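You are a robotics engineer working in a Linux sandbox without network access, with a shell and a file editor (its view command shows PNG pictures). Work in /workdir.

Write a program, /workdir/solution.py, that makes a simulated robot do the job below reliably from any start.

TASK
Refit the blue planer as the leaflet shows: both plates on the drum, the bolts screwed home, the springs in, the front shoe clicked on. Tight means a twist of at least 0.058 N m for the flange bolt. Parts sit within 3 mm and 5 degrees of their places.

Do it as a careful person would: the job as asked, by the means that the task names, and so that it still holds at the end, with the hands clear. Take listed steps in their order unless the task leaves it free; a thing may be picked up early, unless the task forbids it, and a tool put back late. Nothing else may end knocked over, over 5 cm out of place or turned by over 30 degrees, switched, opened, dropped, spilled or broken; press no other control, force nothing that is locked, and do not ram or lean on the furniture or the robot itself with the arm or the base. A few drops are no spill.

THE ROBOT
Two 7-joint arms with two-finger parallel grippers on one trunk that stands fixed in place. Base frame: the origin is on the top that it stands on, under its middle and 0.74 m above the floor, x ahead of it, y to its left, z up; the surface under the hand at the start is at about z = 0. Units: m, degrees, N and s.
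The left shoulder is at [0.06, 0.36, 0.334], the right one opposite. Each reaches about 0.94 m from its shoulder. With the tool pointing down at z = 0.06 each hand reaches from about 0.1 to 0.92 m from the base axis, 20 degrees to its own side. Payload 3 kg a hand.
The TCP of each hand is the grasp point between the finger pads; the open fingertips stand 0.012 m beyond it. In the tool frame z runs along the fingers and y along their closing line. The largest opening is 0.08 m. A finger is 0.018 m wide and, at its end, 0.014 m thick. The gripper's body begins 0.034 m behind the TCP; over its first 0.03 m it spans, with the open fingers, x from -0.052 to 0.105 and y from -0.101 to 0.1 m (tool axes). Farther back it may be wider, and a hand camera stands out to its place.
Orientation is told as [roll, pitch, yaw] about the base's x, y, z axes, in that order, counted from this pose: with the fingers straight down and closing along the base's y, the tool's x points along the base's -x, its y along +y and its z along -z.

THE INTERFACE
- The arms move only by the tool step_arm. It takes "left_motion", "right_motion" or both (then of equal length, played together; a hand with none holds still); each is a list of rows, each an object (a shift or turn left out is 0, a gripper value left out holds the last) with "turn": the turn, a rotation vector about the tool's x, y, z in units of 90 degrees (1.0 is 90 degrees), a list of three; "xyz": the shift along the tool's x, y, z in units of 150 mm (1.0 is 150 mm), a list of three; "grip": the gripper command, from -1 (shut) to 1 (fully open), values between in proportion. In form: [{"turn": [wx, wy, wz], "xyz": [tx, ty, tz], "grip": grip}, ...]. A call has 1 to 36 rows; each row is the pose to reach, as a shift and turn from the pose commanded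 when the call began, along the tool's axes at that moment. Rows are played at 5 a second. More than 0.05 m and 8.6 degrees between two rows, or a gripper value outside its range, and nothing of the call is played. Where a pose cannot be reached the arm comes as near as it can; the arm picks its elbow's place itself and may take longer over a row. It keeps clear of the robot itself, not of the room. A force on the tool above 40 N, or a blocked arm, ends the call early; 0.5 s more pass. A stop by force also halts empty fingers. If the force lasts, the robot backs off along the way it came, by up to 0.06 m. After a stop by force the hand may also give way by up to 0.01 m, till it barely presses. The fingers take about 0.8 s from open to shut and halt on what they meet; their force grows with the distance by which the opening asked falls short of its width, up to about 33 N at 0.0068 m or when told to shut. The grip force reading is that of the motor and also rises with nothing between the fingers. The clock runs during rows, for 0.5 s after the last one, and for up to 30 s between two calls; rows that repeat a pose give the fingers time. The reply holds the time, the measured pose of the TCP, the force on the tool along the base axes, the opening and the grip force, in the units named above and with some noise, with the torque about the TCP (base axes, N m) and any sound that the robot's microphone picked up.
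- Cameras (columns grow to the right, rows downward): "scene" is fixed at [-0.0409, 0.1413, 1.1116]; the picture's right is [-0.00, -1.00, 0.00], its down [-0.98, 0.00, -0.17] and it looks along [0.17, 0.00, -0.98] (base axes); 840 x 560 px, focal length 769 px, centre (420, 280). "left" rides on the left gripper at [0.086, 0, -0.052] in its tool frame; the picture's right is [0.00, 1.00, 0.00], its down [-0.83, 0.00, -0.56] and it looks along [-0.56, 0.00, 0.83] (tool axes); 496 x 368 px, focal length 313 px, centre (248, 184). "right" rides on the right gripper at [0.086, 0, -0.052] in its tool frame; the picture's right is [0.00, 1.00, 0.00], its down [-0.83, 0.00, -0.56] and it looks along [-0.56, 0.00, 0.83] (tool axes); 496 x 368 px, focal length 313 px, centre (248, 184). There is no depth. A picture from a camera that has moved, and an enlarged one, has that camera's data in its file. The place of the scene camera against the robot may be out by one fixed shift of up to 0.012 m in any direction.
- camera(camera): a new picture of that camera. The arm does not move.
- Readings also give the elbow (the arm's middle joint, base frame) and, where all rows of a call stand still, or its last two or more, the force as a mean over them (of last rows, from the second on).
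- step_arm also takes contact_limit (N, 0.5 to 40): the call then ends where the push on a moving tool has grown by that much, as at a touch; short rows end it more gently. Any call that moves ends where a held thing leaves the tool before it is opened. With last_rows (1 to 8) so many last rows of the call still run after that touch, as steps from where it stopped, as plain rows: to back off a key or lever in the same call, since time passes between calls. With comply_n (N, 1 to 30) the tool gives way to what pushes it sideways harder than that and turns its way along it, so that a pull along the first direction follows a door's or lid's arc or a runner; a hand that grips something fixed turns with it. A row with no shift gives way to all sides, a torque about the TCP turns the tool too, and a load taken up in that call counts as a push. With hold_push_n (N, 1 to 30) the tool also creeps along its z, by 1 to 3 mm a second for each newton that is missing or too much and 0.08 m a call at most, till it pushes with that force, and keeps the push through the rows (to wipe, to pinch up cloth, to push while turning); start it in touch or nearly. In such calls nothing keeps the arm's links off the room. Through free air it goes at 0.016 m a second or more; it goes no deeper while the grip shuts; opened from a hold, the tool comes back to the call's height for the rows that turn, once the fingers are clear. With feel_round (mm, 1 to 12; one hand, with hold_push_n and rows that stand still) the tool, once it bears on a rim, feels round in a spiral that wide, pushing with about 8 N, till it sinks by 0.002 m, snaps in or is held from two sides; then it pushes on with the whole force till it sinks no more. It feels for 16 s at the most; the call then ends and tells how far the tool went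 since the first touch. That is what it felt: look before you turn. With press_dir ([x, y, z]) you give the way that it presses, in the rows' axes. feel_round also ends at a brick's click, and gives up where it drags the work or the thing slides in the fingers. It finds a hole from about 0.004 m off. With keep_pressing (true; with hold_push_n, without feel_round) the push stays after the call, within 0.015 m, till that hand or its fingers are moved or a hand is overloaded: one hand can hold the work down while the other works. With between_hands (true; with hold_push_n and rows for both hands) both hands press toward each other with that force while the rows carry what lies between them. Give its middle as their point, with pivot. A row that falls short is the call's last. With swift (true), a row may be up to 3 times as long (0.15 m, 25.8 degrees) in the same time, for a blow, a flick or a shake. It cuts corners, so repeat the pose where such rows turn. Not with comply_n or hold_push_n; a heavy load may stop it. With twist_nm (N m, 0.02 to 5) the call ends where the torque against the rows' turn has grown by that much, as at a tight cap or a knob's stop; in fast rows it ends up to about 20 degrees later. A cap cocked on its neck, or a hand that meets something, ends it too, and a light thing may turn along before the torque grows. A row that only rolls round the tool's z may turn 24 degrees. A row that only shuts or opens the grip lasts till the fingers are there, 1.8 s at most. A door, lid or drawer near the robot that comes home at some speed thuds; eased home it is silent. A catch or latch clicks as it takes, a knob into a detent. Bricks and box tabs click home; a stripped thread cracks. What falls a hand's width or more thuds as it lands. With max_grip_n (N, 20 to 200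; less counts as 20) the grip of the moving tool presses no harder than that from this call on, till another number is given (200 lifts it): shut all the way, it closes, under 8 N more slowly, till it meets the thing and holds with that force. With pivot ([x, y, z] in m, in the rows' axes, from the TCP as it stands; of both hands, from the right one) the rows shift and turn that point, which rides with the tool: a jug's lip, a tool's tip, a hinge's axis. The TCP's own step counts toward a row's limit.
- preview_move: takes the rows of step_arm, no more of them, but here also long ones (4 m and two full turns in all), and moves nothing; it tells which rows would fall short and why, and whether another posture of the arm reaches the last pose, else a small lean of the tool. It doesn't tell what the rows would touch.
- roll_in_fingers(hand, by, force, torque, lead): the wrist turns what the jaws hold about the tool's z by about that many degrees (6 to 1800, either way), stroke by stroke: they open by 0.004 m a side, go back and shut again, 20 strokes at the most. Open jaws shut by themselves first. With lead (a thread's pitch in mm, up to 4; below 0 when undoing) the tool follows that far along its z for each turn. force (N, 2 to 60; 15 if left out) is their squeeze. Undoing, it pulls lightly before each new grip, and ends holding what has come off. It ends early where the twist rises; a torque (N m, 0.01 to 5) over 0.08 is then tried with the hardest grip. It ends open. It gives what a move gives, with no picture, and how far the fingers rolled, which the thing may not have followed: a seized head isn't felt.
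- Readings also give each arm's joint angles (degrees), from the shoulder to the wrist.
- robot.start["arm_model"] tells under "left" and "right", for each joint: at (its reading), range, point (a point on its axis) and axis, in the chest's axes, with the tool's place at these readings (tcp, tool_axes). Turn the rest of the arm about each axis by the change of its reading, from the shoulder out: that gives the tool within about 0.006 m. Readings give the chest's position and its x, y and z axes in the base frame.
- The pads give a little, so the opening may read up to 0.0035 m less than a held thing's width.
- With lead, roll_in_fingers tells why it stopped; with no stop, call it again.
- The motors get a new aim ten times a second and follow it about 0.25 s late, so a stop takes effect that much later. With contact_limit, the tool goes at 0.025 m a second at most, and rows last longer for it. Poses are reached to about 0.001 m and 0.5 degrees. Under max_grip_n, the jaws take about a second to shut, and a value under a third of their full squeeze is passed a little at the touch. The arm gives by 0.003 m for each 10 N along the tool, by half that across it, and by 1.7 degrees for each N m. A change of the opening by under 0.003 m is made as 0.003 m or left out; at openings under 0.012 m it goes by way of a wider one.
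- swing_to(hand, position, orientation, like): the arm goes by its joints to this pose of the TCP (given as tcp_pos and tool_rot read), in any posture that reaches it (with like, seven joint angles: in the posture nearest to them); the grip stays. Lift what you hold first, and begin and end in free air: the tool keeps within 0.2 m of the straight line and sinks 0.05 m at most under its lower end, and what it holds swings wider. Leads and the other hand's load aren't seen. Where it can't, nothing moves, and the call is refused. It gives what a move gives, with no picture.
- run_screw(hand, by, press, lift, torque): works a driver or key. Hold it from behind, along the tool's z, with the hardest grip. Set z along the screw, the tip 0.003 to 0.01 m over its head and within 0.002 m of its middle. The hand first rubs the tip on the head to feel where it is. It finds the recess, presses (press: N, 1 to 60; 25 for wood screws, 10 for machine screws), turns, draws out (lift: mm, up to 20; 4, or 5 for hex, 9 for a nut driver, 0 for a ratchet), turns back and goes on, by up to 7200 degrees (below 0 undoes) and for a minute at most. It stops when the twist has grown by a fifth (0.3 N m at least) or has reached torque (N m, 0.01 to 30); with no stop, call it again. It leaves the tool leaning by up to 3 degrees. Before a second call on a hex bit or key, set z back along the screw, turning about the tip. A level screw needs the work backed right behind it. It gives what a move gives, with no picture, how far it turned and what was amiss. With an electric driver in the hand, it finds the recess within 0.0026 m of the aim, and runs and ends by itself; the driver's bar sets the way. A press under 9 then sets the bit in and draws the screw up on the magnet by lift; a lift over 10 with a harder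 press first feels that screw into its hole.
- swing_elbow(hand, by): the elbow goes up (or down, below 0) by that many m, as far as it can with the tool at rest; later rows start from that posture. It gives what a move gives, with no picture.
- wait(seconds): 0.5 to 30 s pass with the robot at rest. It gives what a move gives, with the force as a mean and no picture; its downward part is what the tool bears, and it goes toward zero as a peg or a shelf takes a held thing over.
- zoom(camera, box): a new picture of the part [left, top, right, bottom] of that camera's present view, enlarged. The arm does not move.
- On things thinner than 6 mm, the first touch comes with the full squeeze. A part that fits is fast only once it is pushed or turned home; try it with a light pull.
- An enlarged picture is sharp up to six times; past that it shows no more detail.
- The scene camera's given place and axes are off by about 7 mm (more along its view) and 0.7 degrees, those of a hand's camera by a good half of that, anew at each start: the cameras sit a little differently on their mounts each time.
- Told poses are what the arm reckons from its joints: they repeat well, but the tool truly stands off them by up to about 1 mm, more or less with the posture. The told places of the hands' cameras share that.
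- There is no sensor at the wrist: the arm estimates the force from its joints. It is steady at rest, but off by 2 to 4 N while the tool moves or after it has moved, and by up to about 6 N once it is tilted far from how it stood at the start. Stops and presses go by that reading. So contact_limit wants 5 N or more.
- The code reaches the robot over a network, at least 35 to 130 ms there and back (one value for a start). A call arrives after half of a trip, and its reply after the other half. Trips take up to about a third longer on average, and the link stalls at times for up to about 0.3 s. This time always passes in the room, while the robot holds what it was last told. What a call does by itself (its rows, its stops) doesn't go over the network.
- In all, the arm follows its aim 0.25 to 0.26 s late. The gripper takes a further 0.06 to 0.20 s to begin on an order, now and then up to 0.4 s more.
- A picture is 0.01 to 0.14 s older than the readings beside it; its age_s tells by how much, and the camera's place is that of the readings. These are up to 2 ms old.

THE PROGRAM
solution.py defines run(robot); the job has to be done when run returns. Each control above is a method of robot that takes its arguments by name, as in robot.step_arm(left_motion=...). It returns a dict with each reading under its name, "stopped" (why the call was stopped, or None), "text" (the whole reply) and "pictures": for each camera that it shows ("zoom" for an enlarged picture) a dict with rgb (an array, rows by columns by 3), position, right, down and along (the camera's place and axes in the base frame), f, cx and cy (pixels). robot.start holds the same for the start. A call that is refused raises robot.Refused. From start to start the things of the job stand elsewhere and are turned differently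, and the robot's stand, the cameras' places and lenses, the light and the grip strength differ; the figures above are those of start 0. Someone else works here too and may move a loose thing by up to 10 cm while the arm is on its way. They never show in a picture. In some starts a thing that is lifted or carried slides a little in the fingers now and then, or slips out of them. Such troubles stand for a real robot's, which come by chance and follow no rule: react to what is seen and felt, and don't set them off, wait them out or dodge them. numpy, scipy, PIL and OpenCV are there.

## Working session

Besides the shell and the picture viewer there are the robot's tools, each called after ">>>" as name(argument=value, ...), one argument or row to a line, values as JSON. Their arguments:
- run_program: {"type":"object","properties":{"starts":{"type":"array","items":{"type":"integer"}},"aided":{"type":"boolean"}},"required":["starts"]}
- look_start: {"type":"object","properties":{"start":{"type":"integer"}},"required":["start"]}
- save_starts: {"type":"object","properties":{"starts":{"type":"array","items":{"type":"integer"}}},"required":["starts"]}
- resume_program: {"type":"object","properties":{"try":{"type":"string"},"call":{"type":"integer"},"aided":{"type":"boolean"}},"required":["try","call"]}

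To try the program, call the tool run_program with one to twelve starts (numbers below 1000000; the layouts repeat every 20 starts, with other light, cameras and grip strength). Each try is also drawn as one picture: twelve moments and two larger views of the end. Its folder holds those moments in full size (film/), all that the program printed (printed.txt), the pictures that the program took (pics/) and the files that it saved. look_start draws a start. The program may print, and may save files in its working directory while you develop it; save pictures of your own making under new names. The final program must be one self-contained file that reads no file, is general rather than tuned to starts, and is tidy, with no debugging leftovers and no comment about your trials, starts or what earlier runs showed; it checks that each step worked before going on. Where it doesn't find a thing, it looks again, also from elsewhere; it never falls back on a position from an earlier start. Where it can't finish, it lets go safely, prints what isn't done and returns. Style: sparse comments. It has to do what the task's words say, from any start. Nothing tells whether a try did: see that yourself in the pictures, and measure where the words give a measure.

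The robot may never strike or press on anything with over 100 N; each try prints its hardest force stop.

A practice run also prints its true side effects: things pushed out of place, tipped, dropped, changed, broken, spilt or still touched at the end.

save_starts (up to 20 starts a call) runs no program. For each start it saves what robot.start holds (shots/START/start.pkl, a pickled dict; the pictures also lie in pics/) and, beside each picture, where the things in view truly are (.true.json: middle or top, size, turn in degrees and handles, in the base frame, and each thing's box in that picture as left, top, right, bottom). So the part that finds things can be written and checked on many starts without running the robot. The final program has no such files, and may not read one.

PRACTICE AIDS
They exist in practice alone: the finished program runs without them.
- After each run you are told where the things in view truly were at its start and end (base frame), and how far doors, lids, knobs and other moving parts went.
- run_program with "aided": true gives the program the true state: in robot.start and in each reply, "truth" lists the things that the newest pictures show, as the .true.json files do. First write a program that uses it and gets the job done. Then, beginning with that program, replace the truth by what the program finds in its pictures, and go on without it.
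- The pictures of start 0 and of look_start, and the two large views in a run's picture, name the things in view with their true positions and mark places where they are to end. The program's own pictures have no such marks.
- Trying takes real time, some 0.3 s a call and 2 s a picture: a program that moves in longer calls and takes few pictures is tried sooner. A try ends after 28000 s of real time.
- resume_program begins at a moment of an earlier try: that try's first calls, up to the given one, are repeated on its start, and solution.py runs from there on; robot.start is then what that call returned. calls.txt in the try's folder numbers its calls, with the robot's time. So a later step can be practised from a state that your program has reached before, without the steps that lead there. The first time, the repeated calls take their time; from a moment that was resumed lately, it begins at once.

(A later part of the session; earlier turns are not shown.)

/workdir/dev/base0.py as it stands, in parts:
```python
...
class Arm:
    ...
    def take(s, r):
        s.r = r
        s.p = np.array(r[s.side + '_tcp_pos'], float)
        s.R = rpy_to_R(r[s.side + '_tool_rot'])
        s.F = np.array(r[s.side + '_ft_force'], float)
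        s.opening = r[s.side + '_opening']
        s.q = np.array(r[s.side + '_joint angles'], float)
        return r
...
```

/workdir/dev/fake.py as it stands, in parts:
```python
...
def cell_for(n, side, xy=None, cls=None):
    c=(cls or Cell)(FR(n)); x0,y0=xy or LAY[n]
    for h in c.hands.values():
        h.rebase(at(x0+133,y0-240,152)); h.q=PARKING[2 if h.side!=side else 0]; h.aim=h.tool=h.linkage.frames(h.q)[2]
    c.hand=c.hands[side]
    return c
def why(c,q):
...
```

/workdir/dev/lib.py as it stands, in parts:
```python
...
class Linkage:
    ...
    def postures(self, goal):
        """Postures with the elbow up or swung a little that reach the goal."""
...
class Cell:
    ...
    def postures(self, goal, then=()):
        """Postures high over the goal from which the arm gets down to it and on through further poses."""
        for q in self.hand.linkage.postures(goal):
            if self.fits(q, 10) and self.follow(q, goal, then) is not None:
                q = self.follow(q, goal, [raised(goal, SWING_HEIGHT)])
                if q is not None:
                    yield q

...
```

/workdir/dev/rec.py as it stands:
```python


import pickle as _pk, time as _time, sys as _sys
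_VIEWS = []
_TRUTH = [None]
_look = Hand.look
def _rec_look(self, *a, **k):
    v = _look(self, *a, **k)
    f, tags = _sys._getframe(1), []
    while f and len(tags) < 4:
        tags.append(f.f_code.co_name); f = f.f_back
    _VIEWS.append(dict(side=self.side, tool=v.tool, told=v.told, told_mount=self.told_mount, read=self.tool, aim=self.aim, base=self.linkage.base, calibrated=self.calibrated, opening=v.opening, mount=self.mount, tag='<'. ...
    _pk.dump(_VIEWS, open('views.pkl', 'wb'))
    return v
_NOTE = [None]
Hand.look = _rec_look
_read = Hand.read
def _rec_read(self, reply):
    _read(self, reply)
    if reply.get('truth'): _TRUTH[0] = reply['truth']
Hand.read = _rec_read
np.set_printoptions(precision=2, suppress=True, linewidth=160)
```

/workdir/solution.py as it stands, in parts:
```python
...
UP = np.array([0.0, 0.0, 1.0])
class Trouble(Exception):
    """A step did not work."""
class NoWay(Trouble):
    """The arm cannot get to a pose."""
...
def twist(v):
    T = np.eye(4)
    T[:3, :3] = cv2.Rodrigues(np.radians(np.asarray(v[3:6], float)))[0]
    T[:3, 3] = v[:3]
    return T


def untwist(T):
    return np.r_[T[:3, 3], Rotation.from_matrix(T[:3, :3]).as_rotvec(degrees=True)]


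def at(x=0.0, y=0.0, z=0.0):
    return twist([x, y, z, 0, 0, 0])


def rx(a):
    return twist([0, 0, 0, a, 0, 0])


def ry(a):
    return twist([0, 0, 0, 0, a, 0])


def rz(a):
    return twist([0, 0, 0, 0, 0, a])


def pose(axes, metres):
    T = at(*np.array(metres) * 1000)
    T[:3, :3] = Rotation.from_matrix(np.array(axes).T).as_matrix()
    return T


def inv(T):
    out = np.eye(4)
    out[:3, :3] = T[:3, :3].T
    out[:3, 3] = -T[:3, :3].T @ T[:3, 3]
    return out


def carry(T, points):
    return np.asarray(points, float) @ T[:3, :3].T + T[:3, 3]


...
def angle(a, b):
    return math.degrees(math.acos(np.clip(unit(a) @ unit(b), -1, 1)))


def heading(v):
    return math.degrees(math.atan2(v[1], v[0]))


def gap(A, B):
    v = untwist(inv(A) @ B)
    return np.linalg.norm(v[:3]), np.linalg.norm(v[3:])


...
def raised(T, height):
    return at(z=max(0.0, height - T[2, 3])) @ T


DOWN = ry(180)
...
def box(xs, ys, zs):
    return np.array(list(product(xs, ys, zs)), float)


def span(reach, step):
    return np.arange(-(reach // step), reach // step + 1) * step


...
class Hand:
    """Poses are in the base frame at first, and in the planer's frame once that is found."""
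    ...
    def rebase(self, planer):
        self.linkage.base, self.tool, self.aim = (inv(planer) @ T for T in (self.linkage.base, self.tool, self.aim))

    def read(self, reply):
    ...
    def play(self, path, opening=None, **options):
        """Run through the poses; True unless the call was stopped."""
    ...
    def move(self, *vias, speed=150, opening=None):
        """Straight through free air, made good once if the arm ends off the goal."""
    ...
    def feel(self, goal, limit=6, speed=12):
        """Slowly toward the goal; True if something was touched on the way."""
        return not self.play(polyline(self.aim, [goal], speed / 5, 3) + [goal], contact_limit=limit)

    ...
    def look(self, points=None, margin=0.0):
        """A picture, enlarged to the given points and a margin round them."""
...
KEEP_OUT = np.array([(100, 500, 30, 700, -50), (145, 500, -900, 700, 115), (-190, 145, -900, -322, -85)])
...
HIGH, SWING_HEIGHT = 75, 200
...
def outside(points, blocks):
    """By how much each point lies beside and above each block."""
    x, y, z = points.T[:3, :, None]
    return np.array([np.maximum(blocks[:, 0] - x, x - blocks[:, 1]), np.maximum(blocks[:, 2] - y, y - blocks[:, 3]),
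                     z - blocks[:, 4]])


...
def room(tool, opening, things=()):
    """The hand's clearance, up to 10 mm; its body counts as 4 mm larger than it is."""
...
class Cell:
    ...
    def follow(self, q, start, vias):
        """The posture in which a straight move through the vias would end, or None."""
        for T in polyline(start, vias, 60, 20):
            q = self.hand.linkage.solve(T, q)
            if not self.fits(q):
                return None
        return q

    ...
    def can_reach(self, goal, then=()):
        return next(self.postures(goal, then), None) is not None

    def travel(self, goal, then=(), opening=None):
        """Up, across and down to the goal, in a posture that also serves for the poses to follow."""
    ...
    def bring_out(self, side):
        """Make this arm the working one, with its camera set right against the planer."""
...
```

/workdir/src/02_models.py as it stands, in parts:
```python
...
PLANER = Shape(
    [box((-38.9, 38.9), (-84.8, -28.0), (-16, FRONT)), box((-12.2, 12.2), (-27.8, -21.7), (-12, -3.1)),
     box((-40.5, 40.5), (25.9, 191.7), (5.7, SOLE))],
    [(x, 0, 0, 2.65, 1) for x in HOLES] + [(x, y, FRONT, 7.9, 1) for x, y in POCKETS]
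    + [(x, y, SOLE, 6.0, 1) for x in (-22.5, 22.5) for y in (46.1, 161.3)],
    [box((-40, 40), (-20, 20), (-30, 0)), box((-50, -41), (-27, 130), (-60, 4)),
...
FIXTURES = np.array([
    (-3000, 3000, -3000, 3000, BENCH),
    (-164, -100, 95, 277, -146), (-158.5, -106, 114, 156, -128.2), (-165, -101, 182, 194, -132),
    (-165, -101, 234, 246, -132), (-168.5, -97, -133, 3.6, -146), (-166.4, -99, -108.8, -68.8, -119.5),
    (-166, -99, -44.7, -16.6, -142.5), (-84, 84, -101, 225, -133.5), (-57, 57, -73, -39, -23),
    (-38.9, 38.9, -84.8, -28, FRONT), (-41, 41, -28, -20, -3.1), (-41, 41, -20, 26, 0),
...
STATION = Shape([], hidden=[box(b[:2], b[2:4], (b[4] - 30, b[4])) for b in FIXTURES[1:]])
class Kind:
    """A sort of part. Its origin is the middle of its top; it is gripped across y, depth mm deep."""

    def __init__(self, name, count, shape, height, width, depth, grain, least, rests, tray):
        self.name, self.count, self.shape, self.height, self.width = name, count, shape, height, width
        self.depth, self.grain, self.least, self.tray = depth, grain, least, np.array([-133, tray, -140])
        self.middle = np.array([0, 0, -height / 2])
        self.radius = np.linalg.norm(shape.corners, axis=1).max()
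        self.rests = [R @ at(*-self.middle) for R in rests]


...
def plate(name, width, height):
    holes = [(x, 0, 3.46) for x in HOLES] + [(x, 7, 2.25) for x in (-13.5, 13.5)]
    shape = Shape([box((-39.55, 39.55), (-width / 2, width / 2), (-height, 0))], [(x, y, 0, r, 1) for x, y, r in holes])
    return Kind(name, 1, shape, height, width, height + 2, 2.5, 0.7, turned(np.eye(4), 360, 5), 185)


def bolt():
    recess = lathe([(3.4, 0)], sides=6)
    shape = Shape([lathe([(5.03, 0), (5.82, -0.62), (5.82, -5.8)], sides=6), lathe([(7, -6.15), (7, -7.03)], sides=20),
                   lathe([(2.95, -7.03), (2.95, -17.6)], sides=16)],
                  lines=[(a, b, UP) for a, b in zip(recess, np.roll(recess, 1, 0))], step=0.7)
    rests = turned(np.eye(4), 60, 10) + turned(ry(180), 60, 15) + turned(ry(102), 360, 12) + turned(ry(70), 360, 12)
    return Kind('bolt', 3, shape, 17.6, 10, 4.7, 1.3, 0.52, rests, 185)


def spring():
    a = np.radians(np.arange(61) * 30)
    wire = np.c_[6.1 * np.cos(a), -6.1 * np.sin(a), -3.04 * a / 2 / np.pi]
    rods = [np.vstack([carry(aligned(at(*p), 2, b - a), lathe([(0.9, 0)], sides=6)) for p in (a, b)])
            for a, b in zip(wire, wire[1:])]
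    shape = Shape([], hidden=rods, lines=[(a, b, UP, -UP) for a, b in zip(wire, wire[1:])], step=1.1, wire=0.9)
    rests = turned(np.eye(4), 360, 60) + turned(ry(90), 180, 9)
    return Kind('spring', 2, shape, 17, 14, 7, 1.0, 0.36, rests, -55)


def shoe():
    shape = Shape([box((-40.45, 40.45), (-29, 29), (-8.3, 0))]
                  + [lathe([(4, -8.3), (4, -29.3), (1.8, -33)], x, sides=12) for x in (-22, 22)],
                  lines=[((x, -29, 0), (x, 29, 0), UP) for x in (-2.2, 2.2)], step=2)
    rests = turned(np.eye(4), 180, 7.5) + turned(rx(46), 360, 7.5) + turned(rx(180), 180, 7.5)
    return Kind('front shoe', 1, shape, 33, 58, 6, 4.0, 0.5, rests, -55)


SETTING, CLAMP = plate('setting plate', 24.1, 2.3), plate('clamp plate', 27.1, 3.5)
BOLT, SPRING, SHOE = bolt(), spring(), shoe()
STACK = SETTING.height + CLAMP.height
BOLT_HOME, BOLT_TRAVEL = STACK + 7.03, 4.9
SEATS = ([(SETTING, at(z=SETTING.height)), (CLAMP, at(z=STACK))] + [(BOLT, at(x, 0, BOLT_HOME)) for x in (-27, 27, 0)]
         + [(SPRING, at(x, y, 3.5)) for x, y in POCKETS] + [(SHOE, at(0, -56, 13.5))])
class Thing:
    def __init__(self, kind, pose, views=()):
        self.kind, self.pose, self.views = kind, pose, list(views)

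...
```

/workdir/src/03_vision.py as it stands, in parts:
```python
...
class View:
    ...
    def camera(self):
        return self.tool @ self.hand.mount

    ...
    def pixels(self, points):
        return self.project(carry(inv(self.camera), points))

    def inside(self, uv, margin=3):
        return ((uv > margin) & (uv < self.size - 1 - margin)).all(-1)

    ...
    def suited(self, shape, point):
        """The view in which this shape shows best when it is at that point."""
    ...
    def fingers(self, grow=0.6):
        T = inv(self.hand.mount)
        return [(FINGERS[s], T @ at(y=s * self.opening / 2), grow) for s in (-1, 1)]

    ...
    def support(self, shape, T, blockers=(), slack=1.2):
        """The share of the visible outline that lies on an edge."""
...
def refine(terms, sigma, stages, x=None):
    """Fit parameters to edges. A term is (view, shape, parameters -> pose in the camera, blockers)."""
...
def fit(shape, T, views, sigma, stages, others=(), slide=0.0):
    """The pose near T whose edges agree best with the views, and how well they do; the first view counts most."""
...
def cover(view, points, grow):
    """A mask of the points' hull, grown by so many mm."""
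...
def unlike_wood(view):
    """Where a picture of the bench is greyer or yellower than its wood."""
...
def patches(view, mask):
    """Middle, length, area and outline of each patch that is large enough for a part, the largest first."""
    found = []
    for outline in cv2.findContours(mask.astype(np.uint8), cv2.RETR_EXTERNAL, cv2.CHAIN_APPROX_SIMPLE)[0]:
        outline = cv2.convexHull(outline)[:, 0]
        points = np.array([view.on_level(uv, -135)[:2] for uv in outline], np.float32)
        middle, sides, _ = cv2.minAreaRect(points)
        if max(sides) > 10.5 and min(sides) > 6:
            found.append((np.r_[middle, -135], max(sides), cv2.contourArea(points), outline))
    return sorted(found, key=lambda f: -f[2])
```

View /workdir/view/a.png

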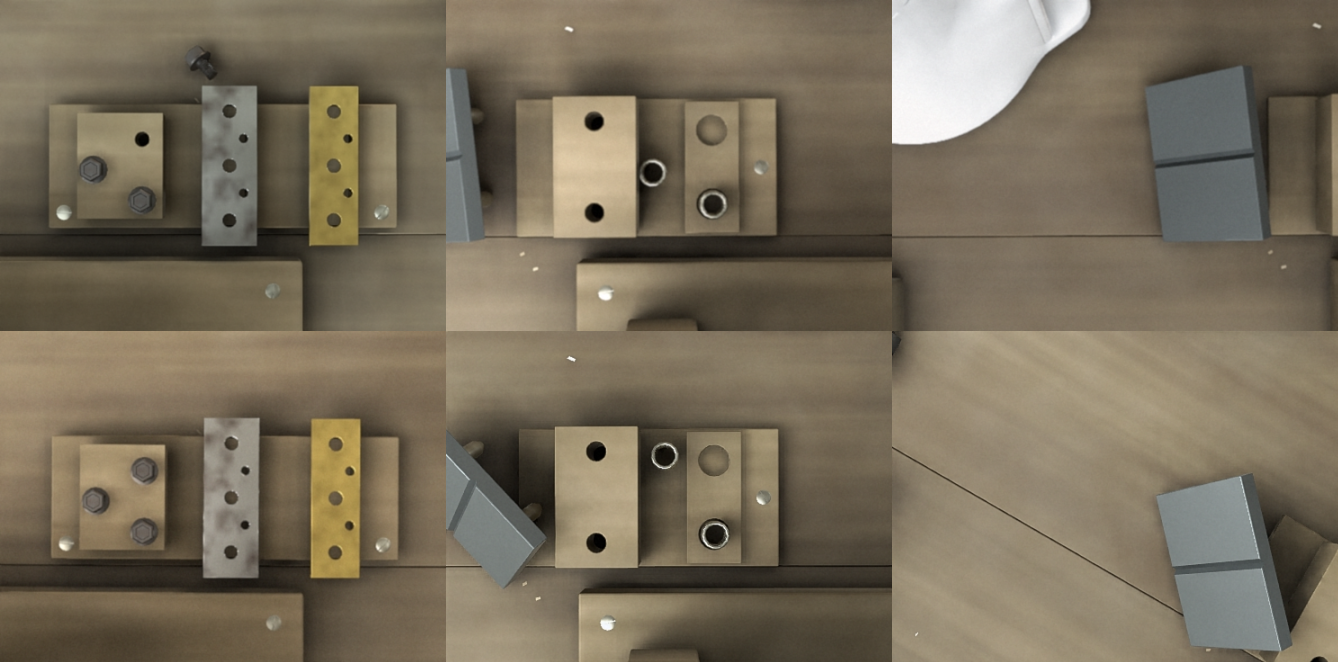

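```bash
cd /workdir && python3 - <<'E'
import re
p='src/02_models.py'; s=open(p).read()
s=s.replace('''    def __init__(self, name, count, shape, height, width, depth, grain, least, rests, tray):
        self.name, self.count, self.shape, self.height, self.width = name, count, shape, height, width
''','''    def __init__(self, name, shape, symmetry, height, width, depth, grain, least, rests, tray):
        self.name, self.shape, self.symmetry, self.height, self.width = name, shape, symmetry, height, width
''')
s=s.replace("Kind(name, 1, shape, height","Kind(name, shape, 360, height")
s=s.replace("Kind('bolt', 3, shape,","Kind('bolt', shape, 60,")
s=s.replace("Kind('spring', 2, shape,","Kind('spring', shape, 15,")
s=s.replace("Kind('front shoe', 1, shape,","Kind('front shoe', shape, 180,")
s=s.replace("-3.04 * a / 2 / np.pi]","-0.9 - 3.04 * a / 2 / np.pi]")
s=s.replace("rests, -55)","rests, -55)").replace("""self.kind, self.pose, self.views = kind, pose, list(views)""","""self.kind, self.pose, self.views, self.seated = kind, pose, list(views), False""")
s=s.replace("""BOLT, SPRING, SHOE = bolt()""","""PLATES = SETTING, CLAMP
BOLT, SPRING, SHOE = bolt()""")
open(p,'w').write(s)
E
cat > src/08_search.py <<'E'


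# ---------------------------------------------------------------- finding the parts

def floors(point, within=0.0):
    """The heights of all that stands under a point."""
    return FIXTURES[outside(point[None], FIXTURES)[:2, 0].max(0) < within, 4]


def settled(kind, T, views):
    """A standing spring's turns all look alike, so its height is taken from what it stands on."""
    thing = Thing(kind, T, views)
    if kind is SPRING and thing.tilt < 12:
        tops = floors(thing.middle) + kind.height
        top = tops[tops > T[2, 3] - 4.5].min(initial=T[2, 3] + 2)
        thing.pose = at(z=top - T[2, 3]) @ T if abs(top - T[2, 3]) < 4.5 and top != T[2, 3] + 2 else T
    return thing


class Scout(Cell):
    """Keeps a list of the parts seen, and of the places on the bench not yet searched."""

    def __init__(self, robot):
        super().__init__(robot)
        self.unseen = None

    def forget(self):
        self.things, self.unseen = [thing for thing in self.things if thing.seated], None

    def others(self, but=None):
        return [(STATION, np.eye(4), -1)] + [(t.kind.shape, t.pose, 0) for t in self.things if t is not but]

    def on_bench(self, points):
        blocks = np.vstack([FIXTURES[FIXTURES[:, 4] > -100], KEEP_OUT])
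        feet = [(*hand.linkage.points[1, :2], 135) for hand in self.hands.values()] + [(15, 0, 60)]
        local = carry(inv(self.hand.linkage.base), points)
        return ((outside(points, blocks)[:2].max(0).min(1) > 0)
                & np.all([np.hypot(local[:, 0] - x, local[:, 1] - y) > r for x, y, r in feet], axis=0))

    def pair(self, spot, margin):
        first = self.view(spot, margin)
        return [first, self.view(spot, margin, unlike=[first])]

    def examine(self, eye, spot, length):
        """The part that a patch of this length, seen from the eye, turns out to be."""
        ray = (spot - eye) / (spot - eye)[2]
        spot = spot + ray * (max(floors(spot, 6).max() + 2, -138) - spot[2])
        views, found = self.pair(spot, min(length, 100) / 2 + 11), []
        for kind in (SPRING, BOLT) if length < 40 else (SETTING, CLAMP, SHOE):
            steps = span(max(4 + 2 * kind.grain, length / 2 - kind.radius / 2 - 20 * (length > 40)), kind.grain)
            shifts = box(steps, steps, span(14, kind.grain))
            shifts += shifts[:, 2:] * (ray - UP)
            T, worth = best_of(kind, views, [at(*spot) @ R for R in kind.rests], shifts, self.others())
            found.append((worth, settled(kind, T, views)))
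            if kind is SPRING and worth > 1:
                break
        worth, thing = max(found, key=lambda f: f[0])
        return thing if worth > 1 else None

    def scan(self, spot, follow=True):
        """Look at the bench round a spot and examine every patch that no known part explains."""
        view = self.view(spot, 90, 320)
        self.unseen = self.unseen[~view.inside(view.pixels(self.unseen), 30)]
        mask = unlike_wood(view)
        for _ in range(10):
            for thing in self.things:
                mask &= ~cover(view, thing.corners, 3)
            found = [f for f in patches(view, mask) if f[1] < 150 and self.on_bench(f[0][None])[0]]
            if not found:
                return
            middle, length, outline = found[0]
            known = len(self.things)
            with suppress(NoWay):
                if view.inside(outline, 1).all():
                    thing = self.examine(view.camera[:3, 3], middle, length)
                    if thing and all(np.linalg.norm(thing.middle - t.middle) > 8 for t in self.things):
                        self.things.append(thing)
                elif follow:
                    self.scan(middle, False)
            if len(self.things) == known:
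                mask &= cv2.fillConvexPoly(np.ones(mask.shape, np.uint8), outline, 0) > 0

    def seek(self, kind):
        """The loose parts of a kind; the bench is searched outward from their tray till there is one."""
        if self.unseen is None:
            spots = kind.tray + box(span(210, 30) + 30, span(480, 30), (0,))
            self.unseen = spots[self.on_bench(spots) & (np.abs(spots[:, 1] - 40) < 370)]
        while True:
            loose = [thing for thing in self.things if thing.kind is kind and not thing.seated]
            if loose:
                return loose
            if not len(self.unseen):
                raise Trouble(f'no {kind.name} was found')
            nearest = np.linalg.norm(self.unseen - kind.tray, axis=1).argmin()
            spot, self.unseen = self.unseen[nearest], np.delete(self.unseen, nearest, 0)
            with suppress(NoWay):
                self.scan(spot)

    def look_again(self, thing):
        """Make sure from where the hand is that the part has not moved, and sharpen its pose."""
        kind = thing.kind
        view = self.hand.look(thing.corners, 6)
        T, worth = polish(kind, thing.pose, [view], self.others(thing))
        if worth < 0.75 or gap(T, thing.pose)[0] > 2.5 + kind.grain:
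            raise Trouble(f'the {kind.name} is no longer where it was')
        T, _ = polish(kind, thing.pose, [view, *thing.views], self.others(thing))
        thing.pose = settled(kind, T, ()).pose

    def inspect(self, kind, seat):
        """The part that lies on or near this seat, if there is one."""
        views = self.pair(carry(seat, kind.middle / 2), min(kind.radius, 40) + 6)
        steps = span(3 * kind.grain, kind.grain)
        poses = [seat @ rz(a) for a in {BOLT: range(0, 60, 10), SPRING: range(0, 360, 60)}.get(kind, (0, 4, -4))]
        T, worth = best_of(kind, views, poses, box(steps, steps, span(5, kind.grain) + 3), self.others())
        return Thing(kind, T, views) if worth > 1 else None

    def register(self, hidden):
        """Take out what the arm's reckoning is off by in this posture."""
        view = self.hand.look(box((-42, 42), (-70, 50), (0,)))
        others = [(thing.kind.shape, thing.pose, 0.7) for thing in [*self.things, hidden]]
        T, worth = fit(PLANER, np.eye(4), [view], [0.3, 0.3, 0.1, 1e-3, 1e-3, 1e-3], (1.2, 0.7, 0.4), others)
        if worth > 0.3 and np.linalg.norm(T[:3, 3]) < 1.5:
            self.hand.rebase(T)
E
sed -i 's/found.append((np.r_\[middle, -135\], max(sides), cv2.contourArea(points), outline))/found.append((np.r_[middle, -135], max(sides), outline))/; s/return sorted(found, key=lambda f: -f\[2\])/return sorted(found, key=lambda f: -f[1])/; s/"""Middle, length, area and outline of each/"""Middle, length and outline of each/' src/03_vision.py
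cat > src/09_work.py <<'E'


# ---------------------------------------------------------------- handling the parts

TIP_PROFILE = np.array([(8.8, 3.6), (7.4, 7.1), (3.8, 8.6)])
HOVER = 32


def leaning(tilt, depth):
    """The tool's pose over a part's top, tilted about the closing line, with the fingers reaching this deep."""
    a = math.radians(abs(tilt))
    return at(z=(TIP_PROFILE @ [math.sin(a), math.cos(a)]).max() - depth) @ ry(tilt) @ DOWN @ at(z=-3.4)


def swerve(tool):
    """How far the tool is from pointing down with its camera toward the robot."""
    return angle(tool[:3, 2], -UP) + 0.06 * abs(heading(-tool[:3, 0]))


def grips(thing):
    """Ways to take a part, the plainest first: the tool's pose, and the part's pose in the shut hand."""
    kind, found = thing.kind, []
    yaws, tilts, asides = range(0, 360, min(kind.symmetry, 180)), range(-30, 31, 10), (0,)
    rolls = (0, 6, -6, 12, -12) if kind is SPRING else (0,)
    if kind.symmetry < 90 and thing.tilt > 40:
        yaws, tilts, asides = heading(thing.pose[2]) + np.array([0, 180]), range(-80, 81, 5), span(7, 1)
    elif kind is SPRING:
        asides = (0, 2, -2)
    elif kind is not BOLT:
        asides = (0, 12, -12)
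    for yaw, tilt, aside, roll, less in product(yaws, tilts, asides, rolls, (0, 1, 2.4) if kind is not BOLT else (0,)):
        turn, hold = rz(yaw), at(x=aside) @ leaning(tilt, kind.depth - less)
        tool = thing.pose @ turn @ at(z=-3) @ rx(roll) @ at(z=3) @ hold
        if angle(tool[:3, 2], -UP) < 48:
            cost = 0.3 * swerve(tool) + 0.5 * abs(tilt) + 100 * abs(aside) / kind.radius + abs(roll) + 6 * less
            found.append((cost, tool, inv(turn @ hold)))
    return [f[1:] for f in sorted(found, key=lambda f: f[0])]


def entry(kind, seat):
    """The pose in which a part is let go: plates lean to clear the rear sole, bolts stand on their thread."""
    if kind in PLATES:
        edge = at(0, -kind.width / 2, -kind.height)
        return seat @ edge @ rx(17) @ inv(edge)
    return at(z=BOLT_TRAVEL * (kind is BOLT)) @ seat


def turning(tool, axis, by, step=15):
    """Poses that turn the tool about an upright line through a point."""
    count = max(1, math.ceil(abs(by) / step))
    return [at(*axis) @ rz(by * (i + 1) / count) @ at(*-axis) @ tool for i in range(count)]


class Fitter(Scout):
    """Carries the parts to their seats and makes them fast."""

    def __init__(self, robot):
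        super().__init__(robot)
        self.source = None

    def seated(self):
        return [thing for thing in self.things if thing.seated]

    def settings(self, kind, seat, held):
        """Tool poses that bring the held part to its seat, each with the poses to follow."""
        short = at(z={BOLT: 0, SPRING: 3, SHOE: 2}.get(kind, 7))
        tools = [entry(kind, seat) @ rz(a) @ inv(held) for a in range(0, 360, 15 if kind is BOLT else kind.symmetry)]
        for tool in sorted(tools, key=lambda T: swerve(at(z=0) @ rz(-30 * (kind is BOLT)) @ T)):
            then = [tool] + (turning(tool, seat[:3, 3], -60) if kind is BOLT else [])
            if (all(room(short @ T, kind.width + 4, self.seated()) > 0.5 for T in then)
                    and self.can_reach(at(z=HOVER) @ tool, then)):
                yield tool, then

    def choose(self, thing, seat):
        """A grip with room for the hand, both where the part lies and at its seat."""
        around, ways = [t for t in self.things if t is not thing], grips(thing)
        for spare, least in ((6, 2.0), (4, 0.8), (3, 0.2)):
            opening, tries = thing.kind.width + spare, 0
            for tool, held in ways:
                if tries < 12 and room(tool, opening, around) > least:
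                    tries += 1
                    if self.can_reach(at(z=HOVER) @ tool, [tool]) and any(self.settings(thing.kind, seat, held)):
                        return tool, held, opening
        return None

    def holds(self, kind):
        return -3.5 < self.hand.opening - kind.width < 1.5

    def pick(self, thing, tool, held, opening):
        hand, kind = self.hand, thing.kind
        grip = inv(thing.pose) @ tool
        self.travel(at(z=HOVER) @ tool, [tool], opening + 14 * (kind.width < 20))
        before = thing.middle
        self.look_again(thing)
        tool = at(*thing.middle - before) @ tool if kind.symmetry < 90 else thing.pose @ grip
        hand.move(at(z=kind.depth + 8) @ tool, speed=60, opening=opening)
        if hand.feel(tool, 5, 20) and hand.tool[2, 3] - tool[2, 3] > 2:
            raise Trouble(f'the fingers met something on their way to the {kind.name}')
        hand.grip(0)
        if not self.holds(kind):
            raise Trouble(f'the {kind.name} was not gripped')
        self.things.remove(thing)
        self.source = tool
        hand.move(at(z=HOVER) @ hand.aim, speed=40)
        return held

    def in_hand(self, kind, held):
        """The part's pose in the fingers."""
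        hand = self.hand
        if not self.holds(kind):
            raise Trouble(f'the {kind.name} has left the fingers')
        view = hand.look(carry(hand.tool @ held, kind.shape.corners), 5)
        view, pad = view.suited(kind.shape, carry(hand.tool @ held, kind.middle)), at(z=9)

        def place(x):
            return inv(hand.mount) @ pad @ twist(x) @ inv(pad) @ held

        x = refine([(view, kind.shape, place, view.fingers())], [0.3, 0.1, 0.3, 0.5, 1, 0.5],
                   kind.grain * np.array([0.7, 0.4, 0.25, 0.15]))
        self.note = x, view.support(kind.shape, place(x), view.fingers()) / kind.least
        return hand.mount @ place(x)

    def insert(self, kind, seat, held):
        """Bring the held part into its seat and let go of it."""
        hand = self.hand
        tool, then = next(self.settings(kind, seat, held), (None, None))
        if tool is None:
            raise NoWay(f'the {kind.name} cannot be brought to its seat')
        part = tool @ held
        self.travel(at(z=HOVER + 10 * (kind is SHOE)) @ tool, then)
        held = self.in_hand(kind, held)
        self.register(Thing(kind, hand.tool @ held))
        tool = part @ inv(held)
        clear, short = {BOLT: (9, 2.5), SPRING: (12, 5), SHOE: (30, 5)}.get(kind, (11, 8))
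        hand.move(at(z=clear) @ tool, speed=60)
        hand.feel(at(z=-2) @ tool, 5, 10)
        if hand.tool[2, 3] - tool[2, 3] > short:
            raise Trouble(f'the {kind.name} did not go in')
        if kind is BOLT:
            hand.move(at(z=-1) @ hand.aim)
            hand.play(turning(hand.aim, seat[:3, 3], -60, 7.5))
        hand.grip(kind.width + 4)
        self.source = None
        hand.move(hand.aim @ at(z=-HOVER) if kind in PLATES else at(z=HOVER) @ hand.aim, speed=50)

    def screw(self, bolt, seat):
        """Turn a started bolt home, stroke by stroke; True if it came tight."""
        hand, axis, top = self.hand, seat[:3, 3], bolt.pose[2, 3]

        def tool(yaw, top):
            return at(*axis[:2], top) @ rz(yaw) @ leaning(0, BOLT.depth)

        for stroke, middle in product((180, 120, 60), (0, 30, -30, 60, -60, 180)):
            end = middle - stroke / 2
            path = [tool(yaw, axis[2]) for yaw in np.arange(end + stroke, end - 1, -15)]
            if all(room(T, 15, self.seated()) > 1 for T in path) and self.can_reach(at(z=HOVER) @ path[0], path):
                break
        else:
            raise NoWay('there is no room to turn the bolt')
        yaw = end + stroke - (end + stroke - heading(bolt.pose[:3, 0])) % 60
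        self.travel(tool(yaw, top + 12), path, 15)
        hand.feel(tool(yaw, top), 5, 15)
        for _ in range(round(7 * 360 / stroke)):
            hand.grip(0)
            if not self.holds(BOLT):
                raise Trouble('the bolt was not gripped')
            free = hand.play(turning(hand.aim, axis, end - yaw, 12) + [tool(end, top)], twist_nm=0.07)
            if not free:
                break
            top = max(top - (yaw - end) / 360, axis[2])
            yaw = end + stroke
            hand.grip(15)
            hand.play(turning(hand.aim, axis, stroke, 20) + [tool(yaw, top)])
        hand.grip(15)
        hand.move(at(z=HOVER) @ hand.aim, speed=50)
        return not free

    def click(self, seat):
        """Press the shoe down with the fingertips; True if it was heard to take."""
        hand = self.hand
        tool = next((T for T in (seat @ rz(a) @ leaning(0, 0) for a in (0, 180, 90, -90))
                     if self.can_reach(at(z=HOVER) @ T, [T])), None)
        if tool is None:
            raise NoWay('the shoe cannot be pressed')
        self.travel(at(z=12) @ tool, [tool], 12)
        hand.feel(at(z=-14) @ tool, 28, 8)
        heard = 'snap' in hand.text or 'click' in hand.text
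        hand.move(at(z=HOVER) @ tool, speed=50)
        return heard

    def fetch(self, kind, seat):
        for thing in sorted(self.seek(kind), key=lambda t: -t.tilt):
            way = self.choose(thing, seat)
            if way:
                return self.insert(kind, seat, self.pick(thing, *way))
        raise Trouble(f'there is no way to grip the {kind.name}')

    def fit_part(self, kind, seat):
        self.bring_out('left' if kind in (SPRING, SHOE) else 'right')
        self.fetch(kind, seat)
        thing = self.inspect(kind, seat)
        if thing and kind is BOLT:
            self.screw(thing, seat)
            thing = self.inspect(kind, seat)
        if thing and kind is SHOE:
            self.click(seat)
            thing = self.inspect(kind, seat)
        if not thing:
            raise Trouble(f'the {kind.name} is not on its seat')
        thing.seated = True
        self.things.append(thing)


def run(robot):
    fitter = Fitter(robot)
    try:
        for kind, seat in SEATS:
            fitter.fit_part(kind, seat)
    except Trouble as trouble:
        print(trouble)
    fitter.hand.move(raised(fitter.hand.aim, SWING_HEIGHT))
E
cat > dev/trace.py <<'E'


_CLOCK = [0]
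_LOG = open('trace.txt', 'w')
def _say(*a): print('%5.0f' % _CLOCK[0], *a, file=_LOG, flush=True)
_read2 = Hand.read
def _tr_read(self, reply):
    _read2(self, reply); _CLOCK[0] = reply.get('clock', 0)
    heard = [l for l in reply['text'].split('\n') if 'heard' in l.lower()]
    if reply['stopped'] or heard: _say('   stop:', str(reply['stopped'])[:90], heard or '', 'at', self.tool[:3, 3], 'F', self.force, 'o %.1f' % self.opening)
Hand.read = _tr_read
_NAMES = {'setting plate': 'setting', 'clamp plate': 'clamp', 'bolt': 'bolt', 'spring': 'spring', 'front shoe': 'front shoe'}
def _true(cell, thing):
    ts = [t for t in _TRUTH[0] or [] if _NAMES[thing.kind.name] in t['name']]
    if not ts: return ''
    cs = [carry(cell.hand.linkage.base, np.array(t['centre']) * 1000) for t in ts]
    k = int(np.argmin([np.linalg.norm(c - thing.middle) for c in cs]))
    return 'err %s tilt %d' % ((thing.middle - cs[k]).round(1), ts[k]['tilt'])
def _show(cell, r):
    if isinstance(r, Thing):
        cell.hand.read(cell.robot.wait(seconds=0.5)) if 0 else None
        return '%s@%s yaw %.0f tilt %.0f %s' % (r.kind.name, r.middle.round(1), heading(r.pose[:3, 0]), r.tilt, _true(cell, r))
    if isinstance(r, Kind): return r.name
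    if isinstance(r, np.ndarray): return str(untwist(r @ DOWN if r[2, 2] < 0 else r).round(1) if r.shape == (4, 4) else r.round(1))
    if isinstance(r, (tuple, list)): return '(' + ', '.join(_show(cell, x) for x in r[:4]) + ')'
    if isinstance(r, float): return '%.1f' % r
    return str(r)[:40]
def _wrap(cls, name, args=True):
    f = getattr(cls, name, None)
    if f is None: return
    def g(self, *a, **k):
        t0 = _time.process_time(); _WORTH.clear()
        try: r = f(self, *a, **k)
        except Exception as e:
            _say(name, _show(self, a) if args else '', 'RAISED', type(e).__name__, e, _WORTH[-3:]); raise
        _say(name, _show(self, a) if args else '', '->', _show(self, r), _WORTH[-3:] or '', '[%.0fs]' % (_time.process_time() - t0), getattr(self, 'note', '') if name == 'in_hand' else '')
        _WORTH.clear()
        return r
    setattr(cls, name, g)
_WORTH = []
_best, _pol = best_of, polish
def polish(*a):
    r = _pol(*a)
    if _sys._getframe(1).f_code.co_name != '<genexpr>': _WORTH.append(round(r[1], 2))
    return r
def best_of(*a):
    r = _best(*a); _WORTH.append(round(r[1], 2)); return r
for _n in ('bring_out', 'scan', 'look_again', 'click', 'drag', 'rock', 'nudge', 'recover'): _wrap(Fitter, _n)
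for _n in ('examine', 'inspect', 'choose', 'pick', 'in_hand', 'insert', 'screw'): _wrap(Fitter, _n, False)
_rebase = Hand.rebase
def _tr_rebase(self, T):
    if self.calibrated: _say('   rebase', T[:3, 3])
    _rebase(self, T)
Hand.rebase = _tr_rebase
_look3 = Hand.look
def _tr_look(self, *a, **k):
    cam, zoom = self.robot.camera, self.robot.zoom
    class R:
        def __getattr__(s, n):
            def call(**kw):
                r = getattr(robot, n)(**kw)
                if r.get('truth'): _TRUTH[0] = r['truth']
                return r
            return call
    robot, self.robot = self.robot, R()
    try: return _look3(self, *a, **k)
    finally: self.robot = robot
Hand.look = _tr_look
_swing = Hand.swing
def _tr_swing(self, q):
    _say('   swing', self.side, q.round()); _swing(self, q)
Hand.swing = _tr_swing
E
dev/build.sh dev/rec.py dev/trace.py && python3 -c "import ast;ast.parse(open('solution.py').read())"
cat > dev/t.py <<'E'
from fake import *
for n in (14,9):
  for side,kind,seat,T in (('right',SETTING,SEATS[0][1],at(-133,240,-129.7)),('right',CLAMP,SEATS[1][1],at(-133,188,-128.5)),('right',BOLT,SEATS[2][1],at(-116,145,-121.2)),('right',BOLT,SEATS[4][1],at(-186,174,-145)@rz(28)@ry(102)@rz(0)@at(z=8.8)),('left',SPRING,SEATS[5][1],at(-114,-31,-129)),('left',SHOE,SEATS[7][1],at(-133,-89,-111.2))):
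    c=cell_for(n,side,cls=Fitter); th=Thing(kind,T); c.things=[th]; t=time.time()
    w=c.choose(th,seat)
    if w is None: print(kind.name,None); continue
    s=next(c.settings(kind,seat,w[1]))[0]
    print(kind.name,untwist(w[0]@DOWN),w[2],'room %.1f'%room(w[0],w[2]),'set',untwist(s@DOWN),'%.1fs'%(time.time()-t))
E
python3 dev/t.py
```

```text
setting plate [-132.41  240.   -121.52    0.     10.      0.  ] 30.1 room 9.1 set [ 0.59 -3.59 13.54 16.96  9.93  1.48] 0.1s
clamp plate [-132.41  188.   -121.52    0.     10.      0.  ] 31.1 room 2.1 set [ 0.59 -3.66 16.28 16.96  9.93  1.48] 0.1s
bolt None
bolt None
spring None
front shoe None
setting plate [-133.  240. -122.    0.   -0.    0.] 30.1 room 9.1 set [-0.   -3.45 13.09 17.   -0.   -0.  ] 0.0s
clamp plate [-133.  188. -122.    0.   -0.    0.] 31.1 room 2.1 set [-0.   -3.52 15.82 17.   -0.   -0.  ] 0.1s
bolt None
bolt None
spring [-114.8   -31.7  -123.57    4.64  -10.72  -15.47] 20 room 3.6 set [-22.59 -56.     8.98   0.   -10.     0.  ] 1.1s
front shoe [-133.   -89.  -105.2    0.    -0.     0. ] 64 room 10.0 set [ -0.  -56.   19.5   0.   -0.    0. ] 0.0s
```

```bash
cd /workdir && cat > dev/t.py <<'E'
from fake import *
for n in (14,9):
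  for side,kind,seat,T in (('right',SETTING,SEATS[0][1],at(-133,240,-129.7)),('right',BOLT,SEATS[2][1],at(-116,145,-121.2)),('left',SPRING,SEATS[5][1],at(-114,-31,-129)),('left',SHOE,SEATS[7][1],at(-133,-89,-111.2))):
    c=cell_for(n,side,cls=Fitter); th=Thing(kind,T); c.things=[th]; t=time.time()
    print(n,kind.name)
    k=0
    for tool,held in grips(th):
        r=room(tool,kind.width+6)
        if r>1:
            qs=list(c.hand.linkage.postures(tool))
            print('  ',untwist(tool@DOWN),round(r,1),c.can_reach(at(z=HOVER)@tool,[tool]),any(c.settings(kind,seat,held)),why(c,qs[0]) if qs else None)
            k+=1
            if k>3: break
    tool=entry(kind,seat)@inv(held); print('  seat room',room(tool,kind.width+4), c.can_reach(tool))
E
python3 dev/t.py
```

```text
14 setting plate
   [-133.  240. -122.    0.   -0.    0.] 9.1 True False {'q': array([ 81.,  29.,  -0., 132.,  -0.,  19.,  81.]), 'slack': 38, 'free': 24, 'others': 59, 'post': 33, 'own': 293}
   [-133.  240. -121.    0.   -0.    0.] 9.1 True False {'q': array([ 81.,  28.,  -0., 132.,  -0.,  19.,  81.]), 'slack': 38, 'free': 25, 'others': 59, 'post': 33, 'own': 292}
   [-132.41  240.   -121.52    0.     10.      0.  ] 9.1 True True {'q': array([ 72.,  29.,   7., 130.,  16.,  24.,  64.]), 'slack': 44, 'free': 15, 'others': 66, 'post': 55, 'own': 282}
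   [-133.59  240.   -121.52    0.    -10.      0.  ] 9.1 False False {'q': array([ 90.,  29.,  -9., 132., -18.,  19., 100.]), 'slack': 19, 'free': 40, 'others': 53, 'post': 8, 'own': 308}
  seat room -3.0756352956594704 False
14 bolt
   [-117.16  145.   -113.32    0.    -20.      0.  ] 2.3 False True {'q': array([113.,  23., -34., 148., -38.,  12., 119.]), 'slack': 0, 'free': 49, 'others': 143, 'post': -2, 'own': 207}
   [-117.7   145.   -113.11    0.    -30.      0.  ] 2.3 False True {'q': array([138.,  33., -51., 149., -28.,  11., 119.]), 'slack': 0, 'free': 70, 'others': 140, 'post': -27, 'own': 187}
  seat room 4.5 False
14 spring
   [-114.8   -31.7  -123.57    4.64  -10.72  -15.47] 3.6 False True {'q': array([ 88.,  27.,  -9., 135., -22.,  20.,  85.]), 'slack': 34, 'free': 25, 'others': 78, 'post': -18, 'own': 264}
   [-115.16  -31.   -123.42    0.    -20.      0.  ] 6.5 False True {'q': array([ 98.,  28., -18., 136., -39.,  18., 119.]), 'slack': 0, 'free': 44, 'others': 83, 'post': -16, 'own': 237}
   [-115.12  -31.3  -123.42    2.62  -19.89   14.85] 6.0 False True {'q': array([107.,  30., -24., 134., -20.,  23., 119.]), 'slack': 0, 'free': 44, 'others': 84, 'post': -44, 'own': 259}
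   [-115.12  -30.7  -123.42   -2.62  -19.89  -14.85] 3.7 False True {'q': array([101.,  29., -23., 138., -46.,  11., 111.]), 'slack': 8, 'free': 42, 'others': 84, 'post': 0, 'own': 218}
  seat room 1.1999999999999984 True
14 front shoe
   [-133.   -89.  -105.2    0.    -0.     0. ] 10.0 False True {'q': array([ 81.,  29.,   0., 127.,   0.,  24.,  81.]), 'slack': 38, 'free': 47, 'others': 36, 'post': 6, 'own': 306}
   [-133.   -89.  -104.2    0.    -0.     0. ] 10.0 False True {'q': array([ 81.,  29.,   0., 127.,   0.,  24.,  81.]), 'slack': 38, 'free': 47, 'others': 37, 'post': 6, 'own': 306}
   [-132.41  -89.   -104.72    0.     10.      0.  ] 6.1 False True {'q': array([ 74.,  30.,   6., 125.,  15.,  28.,  66.]), 'slack': 49, 'free': 29, 'others': 44, 'post': 36, 'own': 322}
   [-133.59  -89.   -104.72    0.    -10.      0.  ] 10.0 False True {'q': array([ 89.,  29.,  -7., 127., -16.,  23.,  98.]), 'slack': 21, 'free': 64, 'others': 29, 'post': -15, 'own': 290}
  seat room 7.500000000000002 True
9 setting plate
   [-133.  240. -122.    0.   -0.    0.] 9.1 True True {'q': array([ 68.,  27.,   0., 136.,   0.,  17.,  68.]), 'slack': 38, 'free': 31, 'others': 160, 'post': 83, 'own': 281}
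   [-133.  240. -121.    0.   -0.    0.] 9.1 True True {'q': array([ 68.,  26.,   0., 136.,   0.,  17.,  68.]), 'slack': 38, 'free': 32, 'others': 161, 'post': 83, 'own': 281}
   [-132.41  240.   -121.52    0.     10.      0.  ] 9.1 True True {'q': array([ 61.,  27.,   6., 133.,  15.,  24.,  52.]), 'slack': 41, 'free': 26, 'others': 169, 'post': 97, 'own': 275}
   [-133.59  240.   -121.52    0.    -10.      0.  ] 9.1 True False {'q': array([ 79.,  27., -10., 138., -21.,  13.,  90.]), 'slack': 29, 'free': 44, 'others': 152, 'post': 65, 'own': 281}
  seat room -3.0756352956594704 True
9 bolt
   [-117.16  145.   -113.32    0.    -20.      0.  ] 2.3 False True {'q': array([101.,  24., -40., 150., -55.,   4., 119.]), 'slack': 0, 'free': 49, 'others': 230, 'post': 36, 'own': 190}
   [-117.7   145.   -113.11    0.    -30.      0.  ] 2.3 False True {'q': array([128.,  37., -58., 153., -42.,  -2., 119.]), 'slack': 0, 'free': 70, 'others': 223, 'post': -18, 'own': 159}
  seat room 4.5 False
9 spring
   [-114.8   -31.7  -123.57    4.64  -10.72  -15.47] 3.6 True True {'q': array([ 78.,  34.,  -8., 121., -17.,  25.,  72.]), 'slack': 47, 'free': 25, 'others': 103, 'post': 43, 'own': 306}
   [-115.16  -31.   -123.42    0.    -20.      0.  ] 6.5 True True {'q': array([ 86.,  35., -15., 123., -32.,  20., 104.]), 'slack': 15, 'free': 45, 'others': 107, 'post': 28, 'own': 287}
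   [-115.12  -31.3  -123.42    2.62  -19.89   14.85] 6.0 False True {'q': array([ 84.,  35., -12., 120., -29.,  28., 115.]), 'slack': 4, 'free': 45, 'others': 93, 'post': 29, 'own': 298}
   [-115.12  -30.7  -123.42   -2.62  -19.89  -14.85] 3.7 True True {'q': array([ 88.,  35., -19., 126., -33.,  12.,  90.]), 'slack': 29, 'free': 43, 'others': 102, 'post': 25, 'own': 279}
  seat room 1.1999999999999984 True
9 front shoe
   [-133.   -89.  -105.2    0.    -0.     0. ] 10.0 True True {'q': array([ 73.,  37.,  -0., 111.,   0.,  32.,  73.]), 'slack': 46, 'free': 47, 'others': 74, 'post': 47, 'own': 333}
   [-133.   -89.  -104.2    0.    -0.     0. ] 10.0 True True {'q': array([ 73.,  37.,  -0., 111.,   0.,  32.,  73.]), 'slack': 46, 'free': 47, 'others': 74, 'post': 47, 'own': 333}
   [-132.41  -89.   -104.72    0.     10.      0.  ] 6.1 True True {'q': array([ 67.,  38.,   4., 108.,  11.,  38.,  61.]), 'slack': 58, 'free': 29, 'others': 83, 'post': 61, 'own': 344}
   [-133.59  -89.   -104.72    0.    -10.      0.  ] 10.0 True True {'q': array([ 79.,  37.,  -6., 113., -13.,  29.,  86.]), 'slack': 33, 'free': 64, 'others': 67, 'post': 32, 'own': 322}
  seat room 7.500000000000002 True
```

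```bash
cd /workdir && cat > dev/t.py <<'E'
from fake import *
c=cell_for(14,'right',cls=Fitter); L=c.hand.linkage
print(L.range.T)
for n in (14,9,3):
 for side in ('right','left'):
  c=cell_for(n,side,cls=Fitter); L=c.hand.linkage
  for x in (-27,27):
    for yaw in (-90,0,90):
      tool=at(x,0,20)@rz(yaw)@DOWN
      qs=list(L.postures(tool))
      print(n,side,x,yaw,c.can_reach(tool),why(c,qs[0]) if qs else None)
E
python3 dev/t.py
```

```text
[[-164.  -99. -164.    6. -164.  -33. -209.]
 [ 164.   99.  164.  174.  164.  179.  119.]]
14 right -27 -90 False {'q': array([  77.,  -22.,  -26.,  168.,  -17.,   34., -203.]), 'slack': 6, 'free': 100, 'others': 318, 'post': 139, 'own': 112}
14 right -27 0 False {'q': array([ 55., -20.,  -0., 168.,  -0.,  32.,  55.]), 'slack': 6, 'free': 100, 'others': 317, 'post': 137, 'own': 124}
14 right -27 90 False {'q': array([ 55., -20.,   0., 168.,   0.,  32., -35.]), 'slack': 6, 'free': 100, 'others': 345, 'post': 139, 'own': 124}
14 right 27 -90 True {'q': array([  98.,  -23.,  -56.,  161.,  -33.,   37., -199.]), 'slack': 10, 'free': 77, 'others': 350, 'post': 188, 'own': 119}
14 right 27 0 True {'q': array([ 48., -14.,  -0., 162.,  -0.,  32.,  48.]), 'slack': 12, 'free': 77, 'others': 350, 'post': 185, 'own': 156}
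14 right 27 90 True {'q': array([ 48., -14.,   0., 162.,  -0.,  32., -42.]), 'slack': 12, 'free': 54, 'others': 368, 'post': 188, 'own': 156}
14 left -27 -90 True {'q': array([ 67.,   5.,   0., 139.,   0.,  36., -23.]), 'slack': 35, 'free': 99, 'others': 185, 'post': 55, 'own': 272}
14 left -27 0 True {'q': array([ 67.,   5.,  -0., 139.,   0.,  36.,  67.]), 'slack': 35, 'free': 100, 'others': 179, 'post': 55, 'own': 272}
14 left -27 90 False {'q': array([  67.,    5.,   -0.,  139.,    0.,   36., -203.]), 'slack': 6, 'free': 100, 'others': 180, 'post': 55, 'own': 272}
14 left 27 -90 True {'q': array([ 62.,   8.,   0., 135.,   0.,  37., -28.]), 'slack': 39, 'free': 54, 'others': 202, 'post': 98, 'own': 285}
14 left 27 0 True {'q': array([ 62.,   8.,  -0., 135.,   0.,  37.,  62.]), 'slack': 39, 'free': 77, 'others': 203, 'post': 98, 'own': 285}
14 left 27 90 False {'q': array([  62.,    8.,   -0.,  135.,    0.,   37., -208.]), 'slack': 1, 'free': 77, 'others': 203, 'post': 98, 'own': 285}
9 right -27 -90 True {'q': array([ 13., -16.,  26., 162.,  13.,  33., 118.]), 'slack': 1, 'free': 100, 'others': 418, 'post': 202, 'own': 142}
9 right -27 0 True {'q': array([ 37., -14.,  -0., 162.,  -0.,  32.,  37.]), 'slack': 12, 'free': 100, 'others': 417, 'post': 234, 'own': 156}
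9 right -27 90 True {'q': array([ 37., -14.,   0., 162.,   0.,  32., -53.]), 'slack': 12, 'free': 100, 'others': 433, 'post': 234, 'own': 156}
9 right 27 -90 True {'q': array([  7.,  -8.,  27., 154.,   6.,  33., 118.]), 'slack': 1, 'free': 77, 'others': 451, 'post': 197, 'own': 184}
9 right 27 0 True {'q': array([ 33.,  -7.,  -0., 154.,  -0.,  33.,  33.]), 'slack': 20, 'free': 77, 'others': 454, 'post': 216, 'own': 198}
9 right 27 90 True {'q': array([ 33.,  -7.,   0., 154.,   0.,  33., -57.]), 'slack': 20, 'free': 54, 'others': 462, 'post': 216, 'own': 198}
9 left -27 -90 True {'q': array([ 60.,  17.,  -0., 121.,  -0.,  42., -30.]), 'slack': 53, 'free': 99, 'others': 192, 'post': 125, 'own': 318}
9 left -27 0 True {'q': array([ 60.,  17.,  -0., 121.,  -0.,  42.,  60.]), 'slack': 53, 'free': 100, 'others': 192, 'post': 125, 'own': 318}
9 left -27 90 False {'q': array([  38.,   19.,   23.,  121.,  -11.,   42., -203.]), 'slack': 6, 'free': 100, 'others': 205, 'post': 153, 'own': 311}
9 left 27 -90 True {'q': array([ 55.,  21.,  -0., 114.,  -0.,  44., -35.]), 'slack': 60, 'free': 54, 'others': 226, 'post': 128, 'own': 328}
9 left 27 0 True {'q': array([ 55.,  22.,  -0., 114.,  -0.,  44.,  55.]), 'slack': 60, 'free': 77, 'others': 226, 'post': 128, 'own': 328}
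9 left 27 90 False {'q': array([  33.,   23.,   23.,  114.,  -13.,   45., -206.]), 'slack': 3, 'free': 77, 'others': 240, 'post': 170, 'own': 320}
3 right -27 -90 False {'q': array([  35.,   15.,   23.,  126.,   -9.,   40., -205.]), 'slack': 4, 'free': 100, 'others': 238, 'post': 164, 'own': 316}
3 right -27 0 True {'q': array([ 58.,  14.,  -0., 127.,  -0.,  40.,  58.]), 'slack': 47, 'free': 100, 'others': 235, 'post': 138, 'own': 307}
3 right -27 90 True {'q': array([ 58.,  14.,  -0., 127.,  -0.,  40., -32.]), 'slack': 47, 'free': 100, 'others': 239, 'post': 138, 'own': 307}
3 right 27 -90 False {'q': array([  31.,   20.,   23.,  120.,  -11.,   43., -209.]), 'slack': 0, 'free': 77, 'others': 272, 'post': 175, 'own': 328}
3 right 27 0 True {'q': array([ 54.,  18.,  -0., 120.,  -0.,  42.,  54.]), 'slack': 54, 'free': 77, 'others': 274, 'post': 139, 'own': 320}
3 right 27 90 True {'q': array([ 54.,  18.,  -0., 120.,  -0.,  42., -36.]), 'slack': 54, 'free': 54, 'others': 272, 'post': 139, 'own': 320}
3 left -27 -90 True {'q': array([ 41., -11.,   0., 159.,  -0.,  32., -49.]), 'slack': 15, 'free': 99, 'others': 357, 'post': 171, 'own': 173}
3 left -27 0 True {'q': array([ 41., -11.,   0., 159.,  -0.,  32.,  41.]), 'slack': 15, 'free': 100, 'others': 357, 'post': 171, 'own': 173}
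3 left -27 90 False {'q': array([-12., -19.,  58., 158.,  28.,  36., 111.]), 'slack': 8, 'free': 100, 'others': 326, 'post': 134, 'own': 134}
3 left 27 -90 True {'q': array([ 36.,  -4.,   0., 151.,  -0.,  33., -54.]), 'slack': 23, 'free': 54, 'others': 376, 'post': 208, 'own': 214}
3 left 27 0 True {'q': array([ 36.,  -4.,   0., 151.,  -0.,  33.,  36.]), 'slack': 23, 'free': 77, 'others': 376, 'post': 208, 'own': 214}
3 left 27 90 False {'q': array([-22.,  -8.,  60., 151.,  13.,  34., 116.]), 'slack': 3, 'free': 77, 'others': 362, 'post': 171, 'own': 169}
```

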